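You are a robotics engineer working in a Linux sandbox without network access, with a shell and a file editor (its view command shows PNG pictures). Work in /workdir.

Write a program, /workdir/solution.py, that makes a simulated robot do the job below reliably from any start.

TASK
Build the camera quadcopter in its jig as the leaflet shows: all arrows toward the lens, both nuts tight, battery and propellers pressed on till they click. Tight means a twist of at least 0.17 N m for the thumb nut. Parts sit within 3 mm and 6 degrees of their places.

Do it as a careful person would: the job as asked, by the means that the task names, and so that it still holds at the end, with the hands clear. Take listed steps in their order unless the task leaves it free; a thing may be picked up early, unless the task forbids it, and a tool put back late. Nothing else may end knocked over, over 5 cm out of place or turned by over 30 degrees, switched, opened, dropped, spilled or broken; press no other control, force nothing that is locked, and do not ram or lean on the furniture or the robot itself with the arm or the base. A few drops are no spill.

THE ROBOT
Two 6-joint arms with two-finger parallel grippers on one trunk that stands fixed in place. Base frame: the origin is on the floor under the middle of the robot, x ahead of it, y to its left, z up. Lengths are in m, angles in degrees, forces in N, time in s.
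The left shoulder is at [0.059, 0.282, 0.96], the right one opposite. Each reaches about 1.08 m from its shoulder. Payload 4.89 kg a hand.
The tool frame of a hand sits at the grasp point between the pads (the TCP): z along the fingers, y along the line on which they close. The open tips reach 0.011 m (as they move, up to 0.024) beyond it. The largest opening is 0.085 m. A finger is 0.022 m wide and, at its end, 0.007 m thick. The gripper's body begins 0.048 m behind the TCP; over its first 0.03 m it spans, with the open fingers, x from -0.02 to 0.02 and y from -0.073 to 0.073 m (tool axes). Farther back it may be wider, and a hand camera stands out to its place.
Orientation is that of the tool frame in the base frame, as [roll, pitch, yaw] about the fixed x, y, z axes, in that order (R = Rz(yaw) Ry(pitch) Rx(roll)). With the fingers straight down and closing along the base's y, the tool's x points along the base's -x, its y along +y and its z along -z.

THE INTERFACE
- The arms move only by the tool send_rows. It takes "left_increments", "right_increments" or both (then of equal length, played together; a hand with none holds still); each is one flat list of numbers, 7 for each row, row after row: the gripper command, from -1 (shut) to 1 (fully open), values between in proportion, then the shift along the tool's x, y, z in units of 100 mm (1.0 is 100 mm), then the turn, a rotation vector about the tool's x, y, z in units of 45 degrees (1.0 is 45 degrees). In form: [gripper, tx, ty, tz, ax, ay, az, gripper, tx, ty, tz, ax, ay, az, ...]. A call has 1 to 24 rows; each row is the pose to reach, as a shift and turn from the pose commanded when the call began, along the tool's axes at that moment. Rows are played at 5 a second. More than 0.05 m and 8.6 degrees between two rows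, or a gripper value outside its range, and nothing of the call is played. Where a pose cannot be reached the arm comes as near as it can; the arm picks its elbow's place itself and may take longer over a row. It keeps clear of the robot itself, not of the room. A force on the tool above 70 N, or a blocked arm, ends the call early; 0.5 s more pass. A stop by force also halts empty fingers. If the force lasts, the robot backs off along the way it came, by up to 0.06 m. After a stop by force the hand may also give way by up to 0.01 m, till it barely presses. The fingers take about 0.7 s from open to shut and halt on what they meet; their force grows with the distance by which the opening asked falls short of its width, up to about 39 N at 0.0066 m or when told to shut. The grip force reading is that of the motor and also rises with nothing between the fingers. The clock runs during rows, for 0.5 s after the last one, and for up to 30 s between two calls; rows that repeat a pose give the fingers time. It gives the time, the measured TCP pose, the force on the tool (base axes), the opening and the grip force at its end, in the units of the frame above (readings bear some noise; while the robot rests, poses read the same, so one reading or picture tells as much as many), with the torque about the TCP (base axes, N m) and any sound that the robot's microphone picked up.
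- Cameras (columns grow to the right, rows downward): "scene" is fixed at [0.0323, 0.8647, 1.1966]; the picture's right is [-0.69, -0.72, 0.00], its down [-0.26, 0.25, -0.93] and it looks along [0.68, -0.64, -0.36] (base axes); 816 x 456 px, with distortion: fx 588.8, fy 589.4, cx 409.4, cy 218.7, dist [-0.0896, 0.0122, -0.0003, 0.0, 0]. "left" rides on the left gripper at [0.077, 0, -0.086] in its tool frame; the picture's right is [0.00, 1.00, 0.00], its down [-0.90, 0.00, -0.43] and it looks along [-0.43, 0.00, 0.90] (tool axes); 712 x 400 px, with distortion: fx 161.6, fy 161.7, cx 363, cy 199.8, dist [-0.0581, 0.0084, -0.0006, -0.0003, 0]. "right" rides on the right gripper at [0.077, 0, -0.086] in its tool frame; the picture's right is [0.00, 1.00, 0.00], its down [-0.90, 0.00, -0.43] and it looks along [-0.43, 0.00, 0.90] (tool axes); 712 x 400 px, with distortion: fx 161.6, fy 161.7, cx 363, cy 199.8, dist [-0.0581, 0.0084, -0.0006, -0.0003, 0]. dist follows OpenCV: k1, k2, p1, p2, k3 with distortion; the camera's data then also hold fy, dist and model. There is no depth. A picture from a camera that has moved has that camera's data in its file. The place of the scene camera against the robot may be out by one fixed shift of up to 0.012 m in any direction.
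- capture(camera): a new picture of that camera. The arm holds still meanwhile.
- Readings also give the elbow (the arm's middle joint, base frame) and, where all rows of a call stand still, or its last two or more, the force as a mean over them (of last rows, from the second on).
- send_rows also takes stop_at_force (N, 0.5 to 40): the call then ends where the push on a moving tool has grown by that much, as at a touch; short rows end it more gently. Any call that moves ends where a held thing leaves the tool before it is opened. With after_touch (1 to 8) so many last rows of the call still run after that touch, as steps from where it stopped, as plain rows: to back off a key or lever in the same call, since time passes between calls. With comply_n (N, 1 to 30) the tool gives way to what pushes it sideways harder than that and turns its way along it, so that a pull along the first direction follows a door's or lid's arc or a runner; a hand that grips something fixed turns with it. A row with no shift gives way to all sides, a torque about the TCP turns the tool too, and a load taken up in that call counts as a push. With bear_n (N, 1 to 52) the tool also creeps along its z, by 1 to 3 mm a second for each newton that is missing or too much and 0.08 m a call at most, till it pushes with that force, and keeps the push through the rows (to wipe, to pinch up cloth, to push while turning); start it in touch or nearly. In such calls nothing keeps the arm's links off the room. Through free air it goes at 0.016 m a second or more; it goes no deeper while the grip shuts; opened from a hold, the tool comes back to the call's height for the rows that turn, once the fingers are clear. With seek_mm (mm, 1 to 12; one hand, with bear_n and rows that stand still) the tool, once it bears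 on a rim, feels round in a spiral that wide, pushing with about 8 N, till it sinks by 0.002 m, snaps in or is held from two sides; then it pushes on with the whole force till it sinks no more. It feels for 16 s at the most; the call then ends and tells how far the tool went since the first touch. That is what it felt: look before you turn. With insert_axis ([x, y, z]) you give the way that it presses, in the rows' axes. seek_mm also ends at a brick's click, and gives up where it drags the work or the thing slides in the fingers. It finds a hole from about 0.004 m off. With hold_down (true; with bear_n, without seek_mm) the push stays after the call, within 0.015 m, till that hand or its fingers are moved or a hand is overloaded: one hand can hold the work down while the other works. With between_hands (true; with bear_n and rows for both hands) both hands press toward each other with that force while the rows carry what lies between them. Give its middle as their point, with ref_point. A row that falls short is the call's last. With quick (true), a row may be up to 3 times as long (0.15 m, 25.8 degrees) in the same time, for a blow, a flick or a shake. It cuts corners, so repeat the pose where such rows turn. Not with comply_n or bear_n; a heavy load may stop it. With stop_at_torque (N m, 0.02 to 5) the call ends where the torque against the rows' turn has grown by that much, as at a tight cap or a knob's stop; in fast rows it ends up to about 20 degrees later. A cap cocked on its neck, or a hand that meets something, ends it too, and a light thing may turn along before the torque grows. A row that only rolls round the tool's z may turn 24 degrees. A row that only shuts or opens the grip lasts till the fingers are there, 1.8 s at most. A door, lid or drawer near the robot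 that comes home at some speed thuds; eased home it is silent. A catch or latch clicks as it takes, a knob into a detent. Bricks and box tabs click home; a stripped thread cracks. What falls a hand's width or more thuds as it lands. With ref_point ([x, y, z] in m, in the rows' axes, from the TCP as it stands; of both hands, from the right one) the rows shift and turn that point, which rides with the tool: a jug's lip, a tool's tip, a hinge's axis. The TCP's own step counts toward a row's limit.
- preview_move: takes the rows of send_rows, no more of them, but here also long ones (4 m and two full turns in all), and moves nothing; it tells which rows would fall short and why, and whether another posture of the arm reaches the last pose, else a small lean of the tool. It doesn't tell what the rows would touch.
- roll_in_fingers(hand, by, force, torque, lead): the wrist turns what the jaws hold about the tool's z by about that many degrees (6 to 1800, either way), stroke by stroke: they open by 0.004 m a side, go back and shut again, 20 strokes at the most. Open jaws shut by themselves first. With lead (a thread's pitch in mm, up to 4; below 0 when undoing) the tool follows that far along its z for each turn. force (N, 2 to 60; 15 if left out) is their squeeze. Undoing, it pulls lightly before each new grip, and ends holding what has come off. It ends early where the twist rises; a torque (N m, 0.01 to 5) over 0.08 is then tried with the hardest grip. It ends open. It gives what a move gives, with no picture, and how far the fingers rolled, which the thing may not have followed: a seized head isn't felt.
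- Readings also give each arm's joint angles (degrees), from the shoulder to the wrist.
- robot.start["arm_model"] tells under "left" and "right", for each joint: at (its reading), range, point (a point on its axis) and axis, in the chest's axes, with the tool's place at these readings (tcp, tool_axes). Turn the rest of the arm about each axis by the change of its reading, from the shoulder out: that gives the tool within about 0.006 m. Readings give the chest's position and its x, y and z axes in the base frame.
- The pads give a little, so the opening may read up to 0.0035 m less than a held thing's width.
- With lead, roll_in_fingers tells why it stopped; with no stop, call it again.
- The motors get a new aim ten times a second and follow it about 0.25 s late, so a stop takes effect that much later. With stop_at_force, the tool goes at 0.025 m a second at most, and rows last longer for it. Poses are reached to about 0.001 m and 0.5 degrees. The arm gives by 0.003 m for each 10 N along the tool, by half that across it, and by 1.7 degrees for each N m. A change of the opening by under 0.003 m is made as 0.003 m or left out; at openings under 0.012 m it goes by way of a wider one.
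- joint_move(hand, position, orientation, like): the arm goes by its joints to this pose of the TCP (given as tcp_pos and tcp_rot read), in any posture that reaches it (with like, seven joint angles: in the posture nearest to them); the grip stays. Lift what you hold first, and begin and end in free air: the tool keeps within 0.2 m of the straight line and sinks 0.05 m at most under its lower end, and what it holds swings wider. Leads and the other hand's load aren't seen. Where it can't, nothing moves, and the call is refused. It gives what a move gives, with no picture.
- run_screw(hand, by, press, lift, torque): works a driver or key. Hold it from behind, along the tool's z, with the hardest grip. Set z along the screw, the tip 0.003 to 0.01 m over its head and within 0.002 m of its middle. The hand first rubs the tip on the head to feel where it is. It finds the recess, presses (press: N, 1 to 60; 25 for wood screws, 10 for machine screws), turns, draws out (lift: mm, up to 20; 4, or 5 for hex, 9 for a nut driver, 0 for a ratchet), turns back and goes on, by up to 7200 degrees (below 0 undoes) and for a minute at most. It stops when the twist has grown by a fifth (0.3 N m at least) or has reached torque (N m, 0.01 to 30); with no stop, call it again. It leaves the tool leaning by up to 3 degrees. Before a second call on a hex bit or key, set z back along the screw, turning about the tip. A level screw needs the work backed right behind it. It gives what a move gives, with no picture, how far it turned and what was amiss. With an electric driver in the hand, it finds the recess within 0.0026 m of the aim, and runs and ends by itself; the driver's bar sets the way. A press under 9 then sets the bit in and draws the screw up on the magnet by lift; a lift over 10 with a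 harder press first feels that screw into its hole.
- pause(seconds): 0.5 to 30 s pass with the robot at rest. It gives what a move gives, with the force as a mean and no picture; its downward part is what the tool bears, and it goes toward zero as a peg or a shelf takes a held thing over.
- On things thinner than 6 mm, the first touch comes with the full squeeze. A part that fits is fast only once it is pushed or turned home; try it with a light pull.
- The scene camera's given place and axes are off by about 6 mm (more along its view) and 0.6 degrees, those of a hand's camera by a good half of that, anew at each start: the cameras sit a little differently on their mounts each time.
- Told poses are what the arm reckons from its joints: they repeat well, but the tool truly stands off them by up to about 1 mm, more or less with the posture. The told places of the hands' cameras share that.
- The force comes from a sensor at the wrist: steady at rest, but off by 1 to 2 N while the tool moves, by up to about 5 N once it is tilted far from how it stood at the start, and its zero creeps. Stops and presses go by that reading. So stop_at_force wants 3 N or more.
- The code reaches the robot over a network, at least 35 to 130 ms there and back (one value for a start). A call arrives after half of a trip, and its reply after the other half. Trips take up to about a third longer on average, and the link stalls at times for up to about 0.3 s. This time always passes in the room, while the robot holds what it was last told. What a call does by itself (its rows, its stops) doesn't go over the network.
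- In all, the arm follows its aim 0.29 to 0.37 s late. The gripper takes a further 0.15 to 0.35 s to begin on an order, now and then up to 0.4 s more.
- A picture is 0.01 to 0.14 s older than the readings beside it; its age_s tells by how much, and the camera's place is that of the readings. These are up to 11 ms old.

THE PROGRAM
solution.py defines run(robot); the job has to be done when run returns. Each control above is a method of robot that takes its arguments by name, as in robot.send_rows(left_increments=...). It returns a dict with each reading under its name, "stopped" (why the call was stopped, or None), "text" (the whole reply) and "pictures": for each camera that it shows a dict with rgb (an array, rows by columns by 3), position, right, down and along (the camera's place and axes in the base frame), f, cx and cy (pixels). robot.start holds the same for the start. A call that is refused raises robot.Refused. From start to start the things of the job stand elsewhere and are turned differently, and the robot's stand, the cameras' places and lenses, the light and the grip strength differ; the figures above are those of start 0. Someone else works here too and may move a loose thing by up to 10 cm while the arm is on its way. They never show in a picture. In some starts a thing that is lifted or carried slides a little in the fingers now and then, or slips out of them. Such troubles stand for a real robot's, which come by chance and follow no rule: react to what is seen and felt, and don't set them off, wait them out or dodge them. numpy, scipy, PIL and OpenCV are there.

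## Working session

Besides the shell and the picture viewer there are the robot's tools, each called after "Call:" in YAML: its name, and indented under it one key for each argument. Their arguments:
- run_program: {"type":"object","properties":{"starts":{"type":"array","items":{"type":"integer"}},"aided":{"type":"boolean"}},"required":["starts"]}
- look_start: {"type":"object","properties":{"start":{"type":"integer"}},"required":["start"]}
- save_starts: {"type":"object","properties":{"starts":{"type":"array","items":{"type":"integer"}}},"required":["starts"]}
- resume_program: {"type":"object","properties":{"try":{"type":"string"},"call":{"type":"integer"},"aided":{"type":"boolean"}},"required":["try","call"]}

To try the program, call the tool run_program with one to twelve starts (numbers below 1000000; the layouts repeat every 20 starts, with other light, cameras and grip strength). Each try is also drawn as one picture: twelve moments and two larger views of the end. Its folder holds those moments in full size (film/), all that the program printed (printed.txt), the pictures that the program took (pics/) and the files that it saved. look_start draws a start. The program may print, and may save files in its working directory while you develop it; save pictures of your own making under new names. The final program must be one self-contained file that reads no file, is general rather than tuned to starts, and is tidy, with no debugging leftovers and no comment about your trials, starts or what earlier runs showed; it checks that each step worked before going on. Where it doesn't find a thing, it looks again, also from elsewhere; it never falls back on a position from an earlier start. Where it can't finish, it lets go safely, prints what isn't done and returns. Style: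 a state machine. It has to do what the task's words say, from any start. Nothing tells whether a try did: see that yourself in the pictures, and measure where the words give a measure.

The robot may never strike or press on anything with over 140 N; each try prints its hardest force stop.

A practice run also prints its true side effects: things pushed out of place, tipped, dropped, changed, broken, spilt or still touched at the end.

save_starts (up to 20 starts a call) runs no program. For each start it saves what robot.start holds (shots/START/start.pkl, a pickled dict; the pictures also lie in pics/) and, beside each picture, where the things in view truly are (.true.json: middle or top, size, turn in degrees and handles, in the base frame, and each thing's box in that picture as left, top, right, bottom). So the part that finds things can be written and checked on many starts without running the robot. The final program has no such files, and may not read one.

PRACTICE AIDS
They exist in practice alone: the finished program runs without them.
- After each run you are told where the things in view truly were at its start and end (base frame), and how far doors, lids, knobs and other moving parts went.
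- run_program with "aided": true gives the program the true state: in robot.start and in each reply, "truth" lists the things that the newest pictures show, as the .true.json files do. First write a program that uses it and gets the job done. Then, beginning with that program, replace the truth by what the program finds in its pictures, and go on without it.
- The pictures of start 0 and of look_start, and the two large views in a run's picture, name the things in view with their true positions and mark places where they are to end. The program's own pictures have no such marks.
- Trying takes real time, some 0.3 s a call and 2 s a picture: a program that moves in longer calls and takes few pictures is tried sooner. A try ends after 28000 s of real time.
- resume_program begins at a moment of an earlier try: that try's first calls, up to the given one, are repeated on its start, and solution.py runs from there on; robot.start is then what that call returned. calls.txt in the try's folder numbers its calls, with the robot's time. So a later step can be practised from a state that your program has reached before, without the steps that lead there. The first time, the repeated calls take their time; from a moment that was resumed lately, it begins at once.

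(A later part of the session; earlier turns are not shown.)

```bash
cd /workdir && cat dev/src/d_edges.py dev/src/e_search.py
```

```text
from c_hand_shape import *  # DEV


# ---------------------------------------------------------------- pictures, and edges in them

# For each colour, the mix of red, green and blue that falls on leaving a patch of it.
FADES = {"dark": (-1, -1, -1), "hole": (-1, -1, -1), "white": (1, 1, 1), "green": (-1.5, 2, -0.7),
         "orange": (1.5, -0.9, -1), "red": (1.2, -1.5, -0.4), "purple": (0.3, -1.5, 1.2), "blue": (-1.6, 0, 1.2),
         "yellow": (0.9, 0.5, -1.9), "pink": (1.2, -1.6, 0.6), "grey": (-1, 0, 1.2)}

# Each colour against the table top's, in logarithms: lightness and its spread; red less green, yellow less blue,
# and their spread along and across the line from the table's colour.
TINTS = {"table": (-0.1, 0.25, 0, 0, 0.045, 0.045), "grey": (-0.05, 0.25, -0.11, -0.22, 0.05, 0.04),
         "dark": (-1.2, 0.35, -0.07, -0.15, 0.11, 0.09), "white": (0.4, 0.15, -0.09, -0.15, 0.05, 0.05),
         "pink": (-0.1, 0.3, 0.2, -0.1, 0.05, 0.05), "blue": (-0.7, 0.4, -0.45, -0.8, 0.2, 0.1),
         "purple": (-0.8, 0.4, 0.25, -0.7, 0.22, 0.11), "red": (-1.0, 0.4, 1.05, 0.53, 0.33, 0.14),
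         "orange": (-0.5, 0.4, 0.5, 0.8, 0.25, 0.1), "yellow": (-0.4, 0.4, 0.12, 0.75, 0.25, 0.08),
         "green": (-0.6, 0.45, -0.7, 0.09, 0.22, 0.11)}
TINT_AXES = np.array([(1 / 3, 1 / 3, 1 / 3), (1, -1, 0), (0.5, 0.5, -1)])
TINT_LOW, TINT_STEP, TINT_SHAPE = np.array([-1.6, -1.0, -1.2]), np.array([0.1, 0.025, 0.025]), (24, 100, 100)


def tint_table():
    """For each colour, its chance at each cell of the space of tints."""
    light, red, yellow = (np.indices(TINT_SHAPE).reshape(3, -1).T * TINT_STEP + TINT_LOW).T
    likelihoods = []
    for level, spread, a, b, along, across in TINTS.values():
        cos, sin = unit([a + 1e-9, b])
        distance = (((light - level) / spread) ** 2 + (((red - a) * cos + (yellow - b) * sin) / along) ** 2
                    + (((yellow - b) * cos - (red - a) * sin) / across) ** 2)
        likelihoods.append((1 + distance / 8) ** -6)
    chances = dict(zip(TINTS, (likelihoods / (np.sum(likelihoods, axis=0) + 0.003)).astype(np.float32)))
    grey, dark, white = chances["grey"], chances["dark"], chances["white"]
    return dict(chances, grey=grey + 0.8 * white, dark=dark + 0.25 * grey, white=white + 0.3 * grey,
                pink=chances["pink"] + 0.7 * (dark + chances["blue"]),
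                hole=1 / (1 + np.exp(4 * (light + 0.8))).astype(np.float32),
                metal=1 - chances["table"] - chances["pink"] - chances["green"])


CHANCES = tint_table()


class View:
    """One picture of a hand's camera, with the camera's pose and lens."""

    def __init__(self, picture, tool, mount):
        self.rgb = picture["rgb"]  # DEV
        self.smooth = cv2.GaussianBlur(np.asarray(picture["rgb"], np.float32), (0, 0), 0.6)
        self.tool = tool
        self.focal = np.array([picture["f"], picture.get("fy", picture["f"])])
        self.middle = np.array([picture["cx"], picture["cy"]])
        self.lens = np.asarray(picture.get("dist", np.zeros(5)), float)
        self.size = np.array(self.smooth.shape[1::-1])
        self.screens, self.tints = [], None
        self.remount(mount)

    def remount(self, mount):
        self.mount, self.pose = mount, self.tool @ CAMERA @ mount
        self.eye = self.pose[:3, 3]

    def aboard(self):
        """The same view, in the frame of the tool that took it."""
        view = copy.copy(self)
        view.tool, view.screens = np.eye(4), [(model, inverse(self.tool) @ pose) for model, pose in self.screens[:1]]
        view.remount(self.mount)
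        return view

    def project(self, points):
        """Pixels of points in the base frame; far outside the picture for those behind the camera."""
        local = (points - self.eye) @ self.pose[:3, :3]
        depth = np.maximum(local[..., 2], 1e-4)
        x, y = np.clip(local[..., 0] / depth, -4, 4), np.clip(local[..., 1] / depth, -4, 4)
        k1, k2, p1, p2, k3 = self.lens
        r2 = x * x + y * y
        swell = 1 + r2 * (k1 + r2 * (k2 + r2 * k3))
        return np.stack([x * swell + 2 * p1 * x * y + p2 * (r2 + 2 * x * x),
                         y * swell + 2 * p2 * x * y + p1 * (r2 + 2 * y * y)], -1) * self.focal + self.middle

    def rays(self, pixels):
        matrix = np.array([[self.focal[0], 0, self.middle[0]], [0, self.focal[1], self.middle[1]], [0, 0, 1]])
        flat = cv2.undistortPointsIter(np.asarray(pixels, float).reshape(-1, 1, 2), matrix, self.lens,
                                       None, None, (cv2.TERM_CRITERIA_COUNT, 20, 0))[:, 0]
        return unit(np.c_[flat, np.ones(len(flat))]) @ self.pose[:3, :3].T

    def balance(self, jig):
        """Tell each pixel's tint from the colour of the table round the jig."""
        spots = np.array([(x, y, 0) for x in np.arange(-0.15, 0.22, 0.015) for y in np.arange(-0.55, 0.55, 0.015)])
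        spots = apply(jig, spots[np.abs(spots).max(1) > 0.11])
        spots = spots[self.open(self.project(spots))]
        nearest = spots[np.argsort(np.linalg.norm(spots - self.eye, axis=1))[:700]]
        tints = cv2.transform(cv2.log(self.smooth + 6), TINT_AXES)
        samples = sample(tints, self.project(nearest)[None])[0] if len(nearest) > 50 else tints[20:200:9, ::9].reshape(-1, 3)
        alike = np.linalg.norm(samples[:, None, 1:] - samples[::5, 1:], axis=2) < 0.035
        tints -= np.median(samples[alike[:, (alike.sum(0) * np.exp(6 * samples[::5, 2].clip(max=0.2))).argmax()]], axis=0)
        cells = np.clip(np.rint((tints - TINT_LOW) / TINT_STEP), 0, np.array(TINT_SHAPE) - 1).astype(np.int32)
        self.tints = (cells[..., 0] * TINT_SHAPE[1] + cells[..., 1]) * TINT_SHAPE[2] + cells[..., 2]
        return self

    def tint_at(self, pixels):
        column, row = np.moveaxis(np.clip(np.rint(pixels), 0, self.size - 1).astype(int), -1, 0)
        return self.tints[row, column]

    def open(self, pixels):
        """Which pixels lie in the part of the picture that the fingers never cover."""
        return self.inside(pixels) & (pixels[..., 1] < self.middle[1] + 0.07 * self.focal[1])

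    def inside(self, pixels, margin=0):
        return ((pixels >= margin) & (pixels <= self.size - 1 - margin)).all(-1)

    def hidden(self, points, screens=()):
        """Which points lie behind the hand itself or behind one of the (model, pose) screens."""
        offsets = points - self.eye
        distance = np.linalg.norm(offsets, axis=1)
        rays = offsets / distance[:, None]
        covered = np.zeros(len(points), bool)
        for model, pose in [*self.screens, *screens]:
            to_centre = apply(pose, model.centre) - self.eye
            rows = np.flatnonzero(to_centre @ to_centre - (rays @ to_centre) ** 2 < model.radius ** 2)
            if len(rows):
                depth = model.cast(apply(inverse(pose), self.eye), rays[rows] @ pose[:3, :3])[0]
                covered[rows] |= depth < distance[rows] - 0.7 * MM
        return covered


def sample(image, pixels):
    """Bilinear samples of an image at an array (rows by columns by 2) of pixels."""
    return cv2.remap(image, pixels.astype(np.float32), None, cv2.INTER_LINEAR, borderMode=cv2.BORDER_REPLICATE)


class Outline:
    """The edges that a model at a pose should show in a view, as points with a way across each."""

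    def __init__(self, view, model, pose, screens=(), stride=1):
        eye = apply(inverse(pose), view.eye)
        rows, owner = model.edges(eye)
        facing = ((rows[:, 6:].reshape(-1, 2, 3) * (eye - rows[:, None, :3])).sum(2) > 0).sum(1)
        shown = (facing == 1) | ((facing == 2) & model.two_tone[owner]) | ~rows[:, 6:].any(1)
        self.index = np.flatnonzero(shown)[::stride]
        points, tangent, wall, cap = rows[self.index].reshape(-1, 4, 3).transpose(1, 0, 2)
        owner = owner[self.index]
        across = unit(np.cross(points - eye, tangent))
        across *= np.where((across * (wall + cap)).sum(1) < 0, -1, 1)[:, None]
        shares = (across * wall).sum(1), (across * cap).sum(1)
        rounding = np.array([s.bevel for s in model.solids])[owner] * (shares[0] + shares[1] - 1)
        points = points - across * np.where((shares[0] > 0) & (shares[1] > 0), rounding, 0)[:, None]

        pixels = view.project(apply(pose, points))
        along = view.project(apply(pose, points + tangent * MM * 0.1)) - pixels
        normal = unit(along[:, ::-1] * [1, -1])
        gain = ((view.project(apply(pose, points + across * MM * 0.1)) - pixels) * normal).sum(1) / (MM * 0.1)
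        normal *= np.sign(gain)[:, None]
        gain = np.maximum(np.abs(gain), 1.0)

        probes = points + across * (np.array([-2.2, -0.9, 0.9, 2.2])[:, None] / gain)[..., None]
        depth, which, face = (a.reshape(4, -1) for a in model.cast(eye, unit(probes - eye).reshape(-1, 3)))
        colour = model.colours(which, face)
        flip = (which[1] != owner) | ((which[2] == owner) & (face[2] != 0))
        depth, which, face, colour = (np.where(flip, a[::-1], a) for a in (depth, which, face, colour))
        sign = np.where(flip, -1.0, 1.0)[:, None]
        distance = np.linalg.norm(points - eye, axis=1)
        keep = ((which[1] == owner) & (colour[1] != colour[2]) & np.isin(colour[1], list(FADES))
                & ((depth[2] > distance - 4 / gain) | (which[2] == owner)) & view.inside(pixels, 4))
        keep[keep] &= ~view.hidden(apply(pose, probes[0][keep]), screens)
        keep[keep] &= ~view.hidden(apply(pose, probes[3][keep]), screens)
        lone = ((colour[0] == colour[1]) & (face[0] == face[1]) & (colour[3] == colour[2]) & (face[3] == face[2]))

        self.view, self.index = view, self.index[keep]
        self.points, self.pixels = apply(pose, points[keep]), pixels[keep]
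        self.normal = (normal * sign)[keep]
        self.slope = (across * sign * gain[:, None])[keep] @ pose[:3, :3].T
        self.colour, self.beyond = colour[1][keep], colour[2][keep]
        self.trust = (np.where(lone, 1.0, 0.3) * np.minimum(1, np.linalg.norm(along, axis=1) * 10))[keep]
        self.offset = self.weight = np.zeros(len(self.points))

    def measure(self, reach):
        """Find each edge in the picture within reach pixels: sets offset (pixels) and weight."""
        if not len(self.points):
            return self
        steps = np.arange(-np.ceil(reach) - 2, np.ceil(reach) + 2.1, 0.5)
        spots = self.pixels[:, None] + self.normal[:, None] * steps[:, None]
        sideways = self.normal[:, None, ::-1] * [0.8, -0.8]
        profile = sum(sample(self.view.smooth, spots + k * sideways) for k in (-1, 0, 1)) / 3
        drop = profile[:, :-2] - profile[:, 2:]
        wide = profile[:, :-6] - profile[:, 6:]
        drop, steps = drop[:, 2:-2], steps[3:-3]
        fade = unit([FADES[c] for c in self.colour])
        polarity = np.clip(np.einsum("nkc,nc->nk", unit(wide), fade) * 4 + 0.3, 0, 1)
        strength = np.linalg.norm(drop, axis=2)
        peaks = np.zeros(strength.shape, bool)
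        peaks[:, 1:-1] = (strength[:, 1:-1] >= strength[:, :-2]) & (strength[:, 1:-1] >= strength[:, 2:])
        likeness = self.likeness(spots[:, :-6], spots[:, 6:])
        merit = np.sqrt(strength) * (0.25 + likeness) * polarity * peaks * np.exp(-0.5 * (steps / reach) ** 2)
        rows, best = np.arange(len(merit)), np.clip(merit.argmax(1), 1, len(steps) - 2)
        before, at, after = (strength[rows, best + k] for k in (-1, 0, 1))
        self.offset = steps[best] + 0.25 * np.clip((after - before) / np.maximum(2 * at - before - after, 1e-6), -1, 1)
        clarity = np.clip((at - 2.5) / 9, 0, 1) * polarity[rows, best] * (merit[rows, best] > 0)
        self.weight = self.trust * clarity * np.minimum(1, 0.4 + 1.5 * likeness[rows, best])
        return self

    def likeness(self, inner, outer):
        """How much more the inner pixels have each edge's colour than the outer ones."""
        likeness = np.full(inner.shape[:-1], 0.5)
        for colour in set(self.colour) if self.view.tints is not None else ():
            rows = self.colour == colour
            inside, outside = (CHANCES[colour][self.view.tint_at(pixels[rows])] for pixels in (inner, outer))
            likeness[rows] = inside * (1 - outside)
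        return likeness

    def jacobian(self, about):
        return np.c_[self.slope, np.cross(self.points - about, self.slope)]


def robust_step(jacobian, offset, weight, scale, stiffness, pull):
    """The step that best explains the offsets, outliers aside, against a prior; and its information."""
    step = np.zeros(jacobian.shape[1])
    for widen in (3, 2, 1.4, 1, 1):
        kept = weight / (1 + ((offset - jacobian @ step) / (scale * widen)) ** 2) ** 2
        information = (jacobian.T * kept) @ jacobian + stiffness
        step = np.linalg.solve(information, jacobian.T @ (kept * offset) + stiffness @ pull)
    return step, information


def fit(model, pose, views, reaches=(4, 2.5, 1.5), spread=(10 * MM, 10), screens=(), stride=1, prior=None):
    """The pose at which the model's edges lie on those in the views, and the outlines last measured.

    spread holds how far the pose may stray from the prior, in metres and in degrees (each one figure, or three).
    """
    prior = pose if prior is None else prior
    stiffness = np.diag(0.1 / np.r_[np.ones(3) * spread[0], np.radians(np.ones(3) * spread[1])] ** 2)
    middle = frame(origin=model.centre)
    for reach in reaches:
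        outlines = [Outline(view, model, pose, screens, stride).measure(reach) for view in views]
        about = apply(pose, model.centre)
        jacobian = np.vstack([o.jacobian(about) for o in outlines])
        offset, weight = np.concatenate([o.offset for o in outlines]), np.concatenate([o.weight for o in outlines])
        step = robust_step(jacobian, offset, weight, max(0.35, reach / 4), stiffness,
                           difference(prior @ middle, pose @ middle))[0]
        pose = nudged(pose @ middle, step) @ inverse(middle)
        for outline in outlines:
            outline.offset = outline.offset - outline.jacobian(about) @ step
    return pose, outlines


def support(outlines, within=0.7):
    """The share of the expected edges that the pictures show where they should be."""
    met = sum((np.minimum(o.weight * 2, o.trust) * np.exp(-(o.offset / within) ** 2)).sum() for o in outlines)
    return met / (sum(o.trust.sum() for o in outlines) + 5)
from c_models import *  # DEV
from d_edges import *  # DEV


# ---------------------------------------------------------------- finding things on the table

SURE, DOUBTFUL = 0.55, 0.3


class Plan:
    """Maps, as from straight above, of how likely each colour is at some height over the table."""

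    def __init__(self, views, centre, half, step=2.5 * MM):
        self.views, self.step, self.level = views, step, centre[2]
        self.grid = plan_grid(centre, half, step)
        self.shape = self.grid.shape[:2]
        self.sightings = functools.lru_cache(maxsize=None)(self.sightings)
        self.layer = functools.lru_cache(maxsize=None)(self.layer)

    def sightings(self, millimetres):
        """For each view: the cells it sees at this height, their tints, and how well it sees them."""
        result = []
        for view in self.views:
            drop = view.eye[2] - self.level - millimetres * MM
            aside = (self.grid[..., 0] - view.eye[0]) ** 2 + (self.grid[..., 1] - view.eye[1]) ** 2
            cells = np.flatnonzero(aside < (1.7 * drop) ** 2)
            pixels = view.project(self.grid.reshape(-1, 3)[cells] + millimetres * MM * Z)
            seen = view.open(pixels)
            cells = cells[seen]
            result.append((cells, view.tint_at(pixels[seen]), (1 + aside.ravel()[cells] / drop ** 2) ** -4 / drop))
        return result

    def layer(self, colour, millimetres):
        total, weights = np.zeros(np.prod(self.shape)), np.full(np.prod(self.shape), 1e-3)
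        for cells, tints, weight in self.sightings(millimetres):
            total[cells] += np.sqrt(CHANCES[colour][tints]) * weight
            weights[cells] += weight
        return np.square(total / weights).reshape(self.shape).astype(np.float32)

    def tabletop(self):
        """The outline of the largest patch that has the table's colour."""
        patches = ndimage.label(ndimage.binary_opening(self.layer("table", 0) > 0.6, iterations=2))[0]
        return ConvexHull(self.grid[patches == 1 + np.bincount(patches.ravel())[1:].argmax()][:, :2]).equations

    def peaks(self, model, rest, lift, count, period=360):
        """The best (match, pose) pairs for a model that lies turned by rest, lift millimetres over the table."""
        pose, layers = stencil(model, tuple(rest.ravel()), self.step)
        size = len(layers[0][2])
        yaws = np.linspace(0, period, max(1, int(np.radians(period) * model.radius / (2 * self.step))), endpoint=False)
        best, best_yaw = np.zeros(self.shape, np.float32), np.zeros(self.shape)
        for yaw in yaws:
            spin = cv2.getRotationMatrix2D((size // 2, size // 2), -yaw, 1)
            match = sum(cv2.filter2D(self.layer(colour, 6 * round((height + lift) / 6)), -1,
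                                     cv2.warpAffine(mask, spin, (size, size)), borderType=cv2.BORDER_CONSTANT)
                        for colour, height, mask in layers)
            better = match > best
            best[better], best_yaw[better] = match[better], yaw
        tops = np.argwhere((best == ndimage.maximum_filter(best, 5)) & (best > 0.12))
        tops = sorted(map(tuple, tops), key=lambda cell: -best[cell])[:count]
        return [(best[cell], frame(turn(Z, best_yaw[cell]), self.grid[cell] + lift * MM * Z) @ pose) for cell in tops]


def plan_grid(centre, half, step):
    """A grid of level points: rows run along y, columns along x."""
    xs, ys = (np.arange(-np.ceil(h / step), np.ceil(h / step) + 1) * step for h in np.ones(2) * half)
    return np.stack([*np.meshgrid(xs, ys), np.zeros((len(ys), len(xs)))], -1) + centre


def lying(model, rotation):
    """The pose of a model turned so, centred over the origin and standing on z = 0."""
    corners = model.vertices @ rotation.T
    return frame(rotation, np.r_[-(rotation @ model.centre)[:2], -corners[:, 2].min()])


@functools.lru_cache(maxsize=None)
def stencil(model, rest, step):
    """The model's look from above: for each colour its height and a mask that favours it and shuns its rim."""
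    pose = lying(model, np.reshape(rest, (3, 3)))
    grid = plan_grid(np.zeros(3), model.radius + 8 * MM, step)
    fine = cv2.resize(grid, None, fx=3, fy=3)
    eye = 5 * Z
    depth, which, face = model.cast(apply(inverse(pose), eye), unit(fine - eye).reshape(-1, 3) @ pose[:3, :3])
    colours = model.colours(which, face).reshape(fine.shape[:2])
    layers = []
    for colour in set(colours.ravel()) - {""}:
        patch = colours == colour
        away = ndimage.distance_transform_edt(~patch) * step / 3
        rim = (away > 1.5 * MM) & (away < 6 * MM)
        mask = cv2.resize((patch / patch.sum() - 0.7 * rim / rim.sum()).astype(np.float32), grid.shape[:2], interpolation=cv2.INTER_AREA)
        layers.append((colour, (eye[2] - np.median(depth[patch.ravel()])) / MM, 9 * mask, np.sqrt(patch.sum())))
    layers = [layer for layer in layers if layer[3] > 0.2 * max(other[3] for other in layers)]
    total = sum(layer[3] for layer in layers)
    return pose, [(colour, height, mask * np.float32(share / total)) for colour, height, mask, share in layers]


def best_views(views, point, count):
    """The views that show a point best."""
    shown = [view for view in views if view.open(view.project(point)) and view.inside(view.project(point), 15)]
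    return sorted(shown, key=lambda view: np.linalg.norm((view.eye - point) * [1.3, 1.3, 1]))[:count]


def quality(outlines):
    """How well a fitted model agrees with the pictures, in its edges and in its colours."""
    alike = sum(o.trust @ o.likeness(o.pixels - 1.5 * o.normal, o.pixels + 1.5 * o.normal) for o in outlines)
    return float(np.sqrt(support(outlines, 0.9) * alike / (sum(o.trust.sum() for o in outlines) + 5)))


def inset(rim, points):
    """How far inside a convex outline, given by its sides' equations, the points lie."""
    return -(points[..., :2] @ rim[:, :2].T + rim[:, 2]).max(-1)


def screens_near(thing, others):
    """Those of the others that may stand between a camera and the thing."""
    return [(other.model, other.pose) for other in others if other is not thing
            and np.linalg.norm(other.centre - thing.centre) < other.model.radius + thing.model.radius + 0.03]


def overlap(thing, others):
    """The share of a thing that lies inside any of the others."""
    core = apply(thing.pose, thing.model.core)
    gaps = [model.gap(apply(inverse(pose), core)) for model, pose in screens_near(thing, others)]
    return float(np.mean(np.min(gaps, axis=0) < 0)) if gaps else 0.0


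def refine(thing, views, others, table, reaches=(9, 7, 5, 3, 2), stride=2):
    """Fit a thing to the views; one that stands level on the table is held to that."""
    model, screens = thing.model, screens_near(thing, others)
    pose, outlines = fit(model, thing.pose, views, reaches, (10 * MM, 15), screens, stride)
    level = frame(align(pose[:3, 2], Z) @ pose[:3, :3])
    level = shifted(level, apply(pose, model.centre) - apply(level, model.centre))
    level[2, 3] = table
    thing.pose, thing.quality = pose, quality(outlines)
    if np.abs(apply(pose, model.vertices) - apply(level, model.vertices)).max() < 4 * MM:
        pose, outlines = fit(model, level, views, reaches[-2:], ((0.01, 0.01, 1e-5), (0.01, 0.01, 15)), screens, stride)
        if quality(outlines) > 0.88 * thing.quality:
            thing.pose, thing.quality = pose, quality(outlines)
    return thing


def seeds(kind, plan, known, rim):
    """Poses at which a kind might lie, the likeliest first: flat on the table, then higher up, then tipped."""
    for rest, lift in itertools.product(kind.rests, (0, 7, 14)):
        poses = [pose for _, pose in plan.peaks(kind.model, rest, lift, 60, kind.period if rest[2, 2] == 1 else 360)]
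        centres = np.reshape([apply(pose, kind.model.centre) for pose in poses], (-1, 3))
        free = np.min([other.gap(centres) for other in known], axis=0) > (kind not in TRAYS) * 2.5 * MM
        yield from list(itertools.compress(poses, free & (inset(rim, centres) > 3 * MM)))[:kind.count + (3 if lift else 8)]


def search(kind, wanted, plan, known, rim):
    """The best matches for a kind in the plan, wanted at the most, that take no known thing's place."""
    found = []
    for seed in seeds(kind, plan, known, rim):
        centre = apply(seed, kind.model.centre)
        if any(thing.quality > SURE and np.linalg.norm((thing.centre - centre)[:2]) < 12 * MM for thing in found):
            continue
        views = best_views(plan.views, centre, 5)
        tried = [refine(Thing(kind.model, seed @ lookalike, kind), views, known, plan.level)
                 for lookalike in kind.lookalikes if views]
        ranked = found + [thing for thing in tried if thing.quality > DOUBTFUL and overlap(thing, known) < 0.15]
        found = []
        for thing in sorted(ranked, key=lambda thing: -thing.quality):
            if overlap(thing, found) < 0.1 and all(np.linalg.norm(other.centre - thing.centre) > 11 * MM for other in found):
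                found.append(thing)
        if sum(thing.quality > SURE for thing in found) >= wanted:
            break
    return found[:wanted]
```

```bash
cd /workdir && cat dev/src/f_jig.py dev/src/g_motion.py dev/src/h_world.py
```

```text
from c_models import *  # DEV
from e_search import *  # DEV


# ---------------------------------------------------------------- finding the jig, and the cameras' true mounts

def find_jig(views):
    """The pose of the jig, by the pattern of its dark base plate and light pads, and how well it matches."""
    step = 4 * MM
    patch = plan_grid(np.zeros(3), 0.13, step)
    best = (-1, None)
    templates = []
    for yaw in range(0, 360, 6):
        x, y = (patch @ turn(Z, yaw))[..., :2].transpose(2, 0, 1) / MM
        pads = np.hypot(abs(x) - 77.8, abs(y) - 77.8)
        plate = np.maximum(abs(x - 12) - 68, abs(y) - 28)
        layers = [(pads < 13, (pads > 15) & (pads < 22)), ((plate > 3) & (plate < 20), plate < -1)]
        templates.append((yaw, sum(light / light.sum() - dark / dark.sum() for light, dark in layers).astype(np.float32)))
    middle = np.mean([view.eye for view in views], axis=0)
    for drop in np.arange(0.2, 0.45, 0.02):
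        grid = plan_grid(middle + (0.15, 0, -drop), 0.36, step)
        shade = np.mean([sample(np.log(view.smooth.sum(2) + 20), view.project(grid)) for view in views], axis=0)
        shade = np.clip(shade - cv2.GaussianBlur(shade, (0, 0), 12), -0.5, 0.4)
        for yaw, template in templates:
            _, match, _, (column, row) = cv2.minMaxLoc(cv2.matchTemplate(shade, template, cv2.TM_CCORR))
            if match > best[0]:
                spot = grid[row + len(patch) // 2, column + len(patch) // 2]
                best = match, frame(turn(Z, yaw), spot - 18 * MM * Z)
    pose, outlines = fit(JIG, best[1], views, (5, 4, 3, 2), (0.02, (0.01, 0.01, 10)))
    return pose, support(outlines, 2.5)


def calibrate(views, pose, mount, height_spread):
    """The jig's pose and the camera's mount that together explain views from several sides, and how well."""
    prior = pose
    stiffness = np.diag(0.1 / np.r_[0.01, 0.01, height_spread, np.radians([0.1, 0.1, 5]), [4 * MM] * 3, np.radians([0.5] * 3)] ** 2)
    for reach in (8, 6, 4, 3, 2, 1.5):
        outlines = []
        for view in views:
            view.remount(mount)
            outlines.append(Outline(view, JIG, pose).measure(reach))
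        jacobian = np.vstack([np.c_[o.jacobian(pose[:3, 3]),
                                    -o.jacobian(o.view.eye) @ np.kron(np.eye(2), o.view.pose[:3, :3])] for o in outlines])
        step = robust_step(jacobian, np.concatenate([o.offset for o in outlines]),
                           np.concatenate([o.weight for o in outlines]), max(0.35, reach / 4), stiffness,
                           np.r_[difference(prior, pose), difference(np.eye(4), mount)])[0]
        pose, mount = nudged(pose, step[:6]), mount @ nudged(np.eye(4), step[6:])
    for view in views:
        view.remount(mount)
    return pose, mount, support(outlines)


def find_leaflet(views, jig):
    """The pose of the leaflet that stands behind the jig, by the white line of its foot."""
    plan = Plan(views, apply(jig, (-0.25, 0, 0)), (0.15, 0.5), 5 * MM)
    patch = plan_grid(np.zeros(3), (0.14, 0.24), plan.step)
    best = (-1, None)
    for yaw in range(-30, 31, 2):
        rotation = turn(Z, heading(jig) + yaw)
        x, y = np.moveaxis(patch @ rotation, -1, 0)[:2]
        foot = (abs(x + 0.01) < 0.01) & (abs(y) < 0.208)
        beside = (abs(x) < 0.02) & (abs(y) < 0.235) & ~foot
        match = cv2.filter2D(plan.layer("white", 0), -1, (foot / foot.sum() - beside / beside.sum()).astype(np.float32),
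                             borderType=cv2.BORDER_CONSTANT)
        if match.max() > best[0]:
            best = match.max(), frame(rotation, plan.grid.reshape(-1, 3)[match.argmax()])
    return best[1], best[0]
from c_hand_shape import *  # DEV
from d_edges import *  # DEV


# ---------------------------------------------------------------- moving a hand

class Setback(Exception):
    """A step did not work out; the job goes on from a new look."""


class Hand:
    """One arm with its gripper and camera."""

    def __init__(self, robot, side):
        self.robot, self.side = robot, side
        chain, chest = robot.start["arm_model"][side], np.array(robot.start["chest position"])
        points, axes = np.array(chain["point"]) + chest, np.array(chain["axis"])
        self.base, self.outward = points[0], np.sign(points[0][1])
        in_plane = points - np.outer(points @ axes[1], axes[1])
        self.span = np.linalg.norm(np.diff(in_plane[2:5], axis=0), axis=1).sum()
        self.offset = (points[6] - points[0]) @ axes[1]
        self.knuckle = abs((points[6] - points[5]) @ axes[5])
        self.length = abs((chain["tcp"] + chest - points[5]) @ axes[6])
        self.mount, self.bias = np.eye(4), np.zeros(3)
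        self.load, self.hold = None, None
        self.read(robot.start)
        self.opening = min(self.width, FULL_OPENING)

    def read(self, reply):
        angles = reply[self.side + "_tcp_rot"]
        self.pose = frame(Rotation.from_euler("xyz", angles, degrees=True).as_matrix(),
                          reply[self.side + "_tcp_pos"] + self.bias)
        self.width = reply[self.side + "_width"]
        self.force = np.array(reply[self.side + "_contact_force"])
        self.reply = reply
        return reply

    def wrist(self, position, pointing):
        """The wrist's centre, the axis that leads to it, and how much of the arm's span is left over."""
        centre = position - self.length * pointing
        x, y, _ = (centre - self.base).T
        bearing = np.arctan2(y, x) - np.arcsin(np.clip(self.offset / np.hypot(x, y), -1, 1))
        lateral = np.array([-np.sin(bearing), np.cos(bearing), 0 * bearing]).T
        link = unit(cross(pointing, lateral))
        stretch = centre - self.knuckle * link - self.base - self.offset * lateral
        return centre, link, self.span - np.linalg.norm(stretch, axis=-1)

    def posture(self, pose):
        """For a pose or a stack of them: the reach left over (below zero if there is none), and the last joint's angle."""
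        centre, link, slack = self.wrist(pose[..., :3, 3], pose[..., :3, 2])
        roll = np.degrees(np.arctan2((link * pose[..., :3, 1]).sum(-1), -(link * pose[..., :3, 0]).sum(-1)))
        return np.where((centre[..., 0] > 0.3) & (abs(roll) < 168), slack, -1.0), roll

    def roll(self, pose):
        return self.posture(pose)[1]

    def reaches(self, pose, spare=5 * MM):
        return self.posture(pose)[0] > spare

    def posed(self, position, pointing, roll):
        link = self.wrist(position, pointing)[1]
        return frame(np.array([-link, cross(link, pointing), pointing]).T @ turn(Z, roll), position)

    def glide(self, start, goal, pace):
        """Poses from start to goal, a row apart, that never wind the last joint through its stop."""
        rolls = self.roll(start), self.roll(goal)
        distance = np.linalg.norm(goal[:3, 3] - start[:3, 3])
        count = int(np.ceil(max(distance / (48 * MM), abs(rolls[1] - rolls[0]) / 8.3, 1e-6) / pace))
        while True:
            poses = [self.posed(start[:3, 3] + share * (goal[:3, 3] - start[:3, 3]),
                                unit(start[:3, 2] + share * (goal[:3, 2] - start[:3, 2])),
                                rolls[0] + share * (rolls[1] - rolls[0]))
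                     for share in np.arange(1, count + 1) / count]
            turns = [np.linalg.norm(difference(b, a)[3:]) for a, b in zip([start] + poses, poses)]
            if np.degrees(max(turns)) < 8.3 * pace:
                return poses
            count += 1

    def play(self, poses, **options):
        """Send poses as rows, with the opening last asked for. Gives the last reply."""
        while poses:
            steps = [inverse(self.pose) @ pose for pose in poses[:24]]
            turns = np.cumsum([np.linalg.norm(difference(b, a)[3:]) for a, b in zip([np.eye(4)] + steps, steps)])
            steps = steps[:max(1, int((np.degrees(turns) < 175).sum()))]
            grip = np.clip(2 * self.opening / FULL_OPENING - 1, -1, 1)
            rows = [np.r_[grip, step[:3, 3] / 0.1, np.degrees(rotvec(step[:3, :3])) / 45] for step in steps]
            increments = {self.side + "_increments": np.concatenate(rows).tolist()}
            if self.read(self.robot.send_rows(**increments, **options))["stopped"]:
                self.cmd = None  # DEV
                break
            if getattr(self, "cmd", None) is None or "bear_n" in options: self.cmd = self.pose  # DEV
            else: self.cmd = self.cmd @ steps[-1]; DRIFT.append((self.side, mmdeg(difference(self.pose, self.cmd)), mmdeg(difference(self.pose, poses[len(steps) - 1]))))  # DEV
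            poses = poses[len(steps):]
        return self.reply

    def move(self, *goals, pace=1.0, settle=1):
        """Go through free air by way of the goals."""
        poses, start = [], self.pose
        for goal in goals:
            poses += self.glide(start, goal, pace) if np.abs(goal - start).max() > 1e-6 else []
            start = goal
        reply = self.play(poses + [start] * settle, quick=pace > 1)
        if reply["stopped"] or np.linalg.norm(self.pose[:3, 3] - start[:3, 3]) > 6 * MM:
            raise Setback(f"the {self.side} hand did not get where it was sent: {reply['stopped']}")

    def feel(self, goal, step, force):
        """Go straight to the goal in steps of this length, till the push has grown by the force. True at a touch."""
        whole = difference(goal, self.pose)
        count = max(1, int(np.ceil(np.linalg.norm(whole[:3]) / step)))
        poses = [nudged(self.pose, whole * (i + 1) / count) for i in range(count)]
        return bool(self.play(poses, stop_at_force=force)["stopped"])

    def set_opening(self, opening):
        self.opening = opening
        self.play([self.pose] * 2)

    def look(self):
        picture = self.robot.capture(camera=self.side)["pictures"][self.side]
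        view = View(picture, self.pose, self.mount)
        view.screens = hand_bodies(self.pose, self.width)[:1]
        view.number = len(RECORD)  # DEV
        RECORD.append(dict(picture, side=self.side, tool=self.pose, width=self.width, tag=list(TAG), mount=self.mount))  # DEV
        return view
RECORD, TAG, LOG = [], [], []  # DEV
def note(*words): LOG.append(" ".join(str(np.round(w, 2)) if isinstance(w, (float, np.ndarray, np.floating)) else str(w) for w in words))  # DEV
def show(views, model, pose, screens=()): SHOWN.extend((view.number, list(TAG), (o := Outline(view, model, pose, screens).measure(2)).pixels, o.normal, o.offset, o.weight) for view in views)  # DEV
SHOWN, CALLS, DRIFT = [], [0], []  # DEV
def mmdeg(step): return np.r_[step[:3] / MM, np.degrees(step[3:])]  # DEV
from f_jig import *  # DEV
from g_motion import *  # DEV


# ---------------------------------------------------------------- what stands on the table, and getting about

class World:
    """The table with the jig, the parts and whatever else must not be hit."""

    BERTH = 14 * MM

    def __init__(self, hands):
        self.hands = hands
        self.jig, self.rim = None, None
        self.fixtures, self.seated, self.loose = [], [], []

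    @property
    def table(self):
        return self.jig.pose[2, 3]

    def things(self, *but):
        return [thing for thing in [self.jig, *self.fixtures, *self.seated, *self.loose] if thing not in but]

    def cloud(self, things, near=None, within=np.inf):
        """Surface points of the things, optionally only those near a point as seen from above."""
        points = np.vstack([np.zeros((0, 3))] + [thing.skin for thing in things if near is None
                                                 or np.linalg.norm((thing.centre - near)[:2]) < within + thing.model.radius])
        return points if near is None else points[np.linalg.norm((points - near)[:, :2], axis=1) < within]

    def room(self, bodies, cloud, enough):
        """How far the (model, pose) bodies stay from the cloud, counted up to enough."""
        least = enough
        for model, pose in bodies:
            corners = apply(pose, model.vertices)
            low, high = corners.min(0), corners.max(0)
            points = cloud[cloud[:, 2] > low[2] - enough]
            points = points[((points > low - enough) & (points < high + enough)).all(1)]
            least = min(least, model.nearest(apply(inverse(pose), points), enough))
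        return least

    def height(self, bodies):
        """How far the bodies stay above the table."""
        return min(apply(pose, model.vertices)[:, 2].min() for model, pose in bodies) - self.table

    def clearance(self, hand, tool, cloud, enough):
        """How far a hand at this pose, and what it holds, stay from the cloud and the table."""
        bodies = hand_bodies(tool, max(hand.opening, hand.width))
        bodies += [(hand.load.model, tool @ hand.hold)] if hand.load else []
        return min(self.room(bodies, cloud, enough), self.height(bodies))

    def rest_pose(self, hand):
        return hand.posed(hand.base + (0.36, 0.2 * hand.outward, 0.06), -Z, 0)

    def park(self, hand):
        if np.linalg.norm(hand.pose[:3, 3] - self.rest_pose(hand)[:3, 3]) > 0.02:
            self.go(hand, self.rest_pose(hand))

    def travel(self, hand, goal, settle=1):
        """Bring a hand to the goal, with the other one out of its way."""
        for other in self.hands:
            if other is not hand:
                self.park(other)
        self.go(hand, goal, settle)

    def go(self, hand, goal, settle=1):
        """Bring a hand to the goal: straight if there is room, else up, across and down."""
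        cloud, start = self.cloud(self.things(hand.load)), hand.pose
        ends = [(pose[:3, 3], self.clearance(hand, pose, cloud, self.BERTH)) for pose in (start, goal)]

        def passable(a, b, upright):
            for pose in hand.glide(a, b, 0.3):
                needs = [room - MM + 0.3 * np.linalg.norm((pose[:3, 3] - at) * [1, 1, not upright]) for at, room in ends]
                need = min(3 * MM if upright else self.BERTH, *needs)
                if not hand.reaches(pose, 0) or self.clearance(hand, pose, cloud, self.BERTH) < need:
                    return False
            return True

        def routes():
            yield [goal]
            for back, height in itertools.product((0, 0.05, 0.12, 0.2), (0.065, 0.09, 0.125, 0.17, 0.3)):
                first, last = (self.raised(hand, pose, height) for pose in (start, goal))
                aside = [self.raised(hand, shifted(pose, -back * X), height) for pose in (first, last)] if back else []
                yield [first, *aside, last, goal]

        for route in routes():
            legs = list(itertools.pairwise([start] + route))
            if all(passable(a, b, len(legs) > 1 and i in (0, len(legs) - 1)) for i, (a, b) in enumerate(legs)):
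                low = min(start[2, 3], goal[2, 3]) < self.table + 0.1
                return hand.move(*route, pace=1.0 if hand.load or low else 2.0, settle=settle)
        raise Setback(f"there is no clear way for the {hand.side} hand")

    def raised(self, hand, pose, height):
        """The pose lifted to this height over the table, and drawn in as far as the arm's reach demands."""
        pose = shifted(pose, Z * max(0, self.table + height - pose[2, 3]))
        roll, inward = hand.roll(pose), unit((hand.base - pose[:3, 3]) * [1, 1, 0])
        for step in np.arange(0, 0.15, 0.004):
            drawn = hand.posed(pose[:3, 3] + step * inward, pose[:3, 2], roll)
            if hand.reaches(drawn):
                return drawn
        return pose

    def viewpoint(self, hand, target, eye, like, size=0.0, give=0.3):
        """A pose with the camera near eye and the target in clear view, turned as much like `like` as may be."""
        cloud = self.cloud(self.things(hand.load), near=eye, within=0.4 + give)
        outward = unit((eye - hand.base) * [1, 1, 0])
        options = itertools.product(range(-180, 180, 30), (0, 8, 16, 26, 38), np.arange(0, give + 0.001, 0.02),
                                    (0, 0.015, 0.03, 0.05, 0.08))
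        for yaw, lean, back, rise in sorted(options, key=lambda option: np.abs(option) @ (1, 2.5, 1500, 400)):
            rotation, spot = turn(np.cross(outward, Z), lean) @ turn(Z, yaw) @ like, eye - back * outward + rise * Z
            x, y, z = (target - spot) @ rotation @ CAMERA[:3, :3]
            extent = np.degrees(size / np.linalg.norm(target - spot))
            if not (-50 + extent < np.degrees(np.arctan2(y, z)) < 4 - extent and abs(x) < z) or rotation[2, 2] > -0.65:
                continue
            tool = frame(rotation, spot - rotation @ CAMERA[:3, 3])
            if hand.reaches(tool, 8 * MM) and self.clearance(hand, tool, cloud, 0.013) > 0.012:
                return tool
        return None

    def observe(self, hand, target, eye, like, size=0.0, give=0.3):
        """A list with the view of the target from near eye; empty if the hand can't get there."""
        tool = self.viewpoint(hand, target, eye, like, size, give)
        if tool is None:
            return []
        self.travel(hand, tool, settle=2)
        return [hand.look().balance(self.jig.pose)]
```

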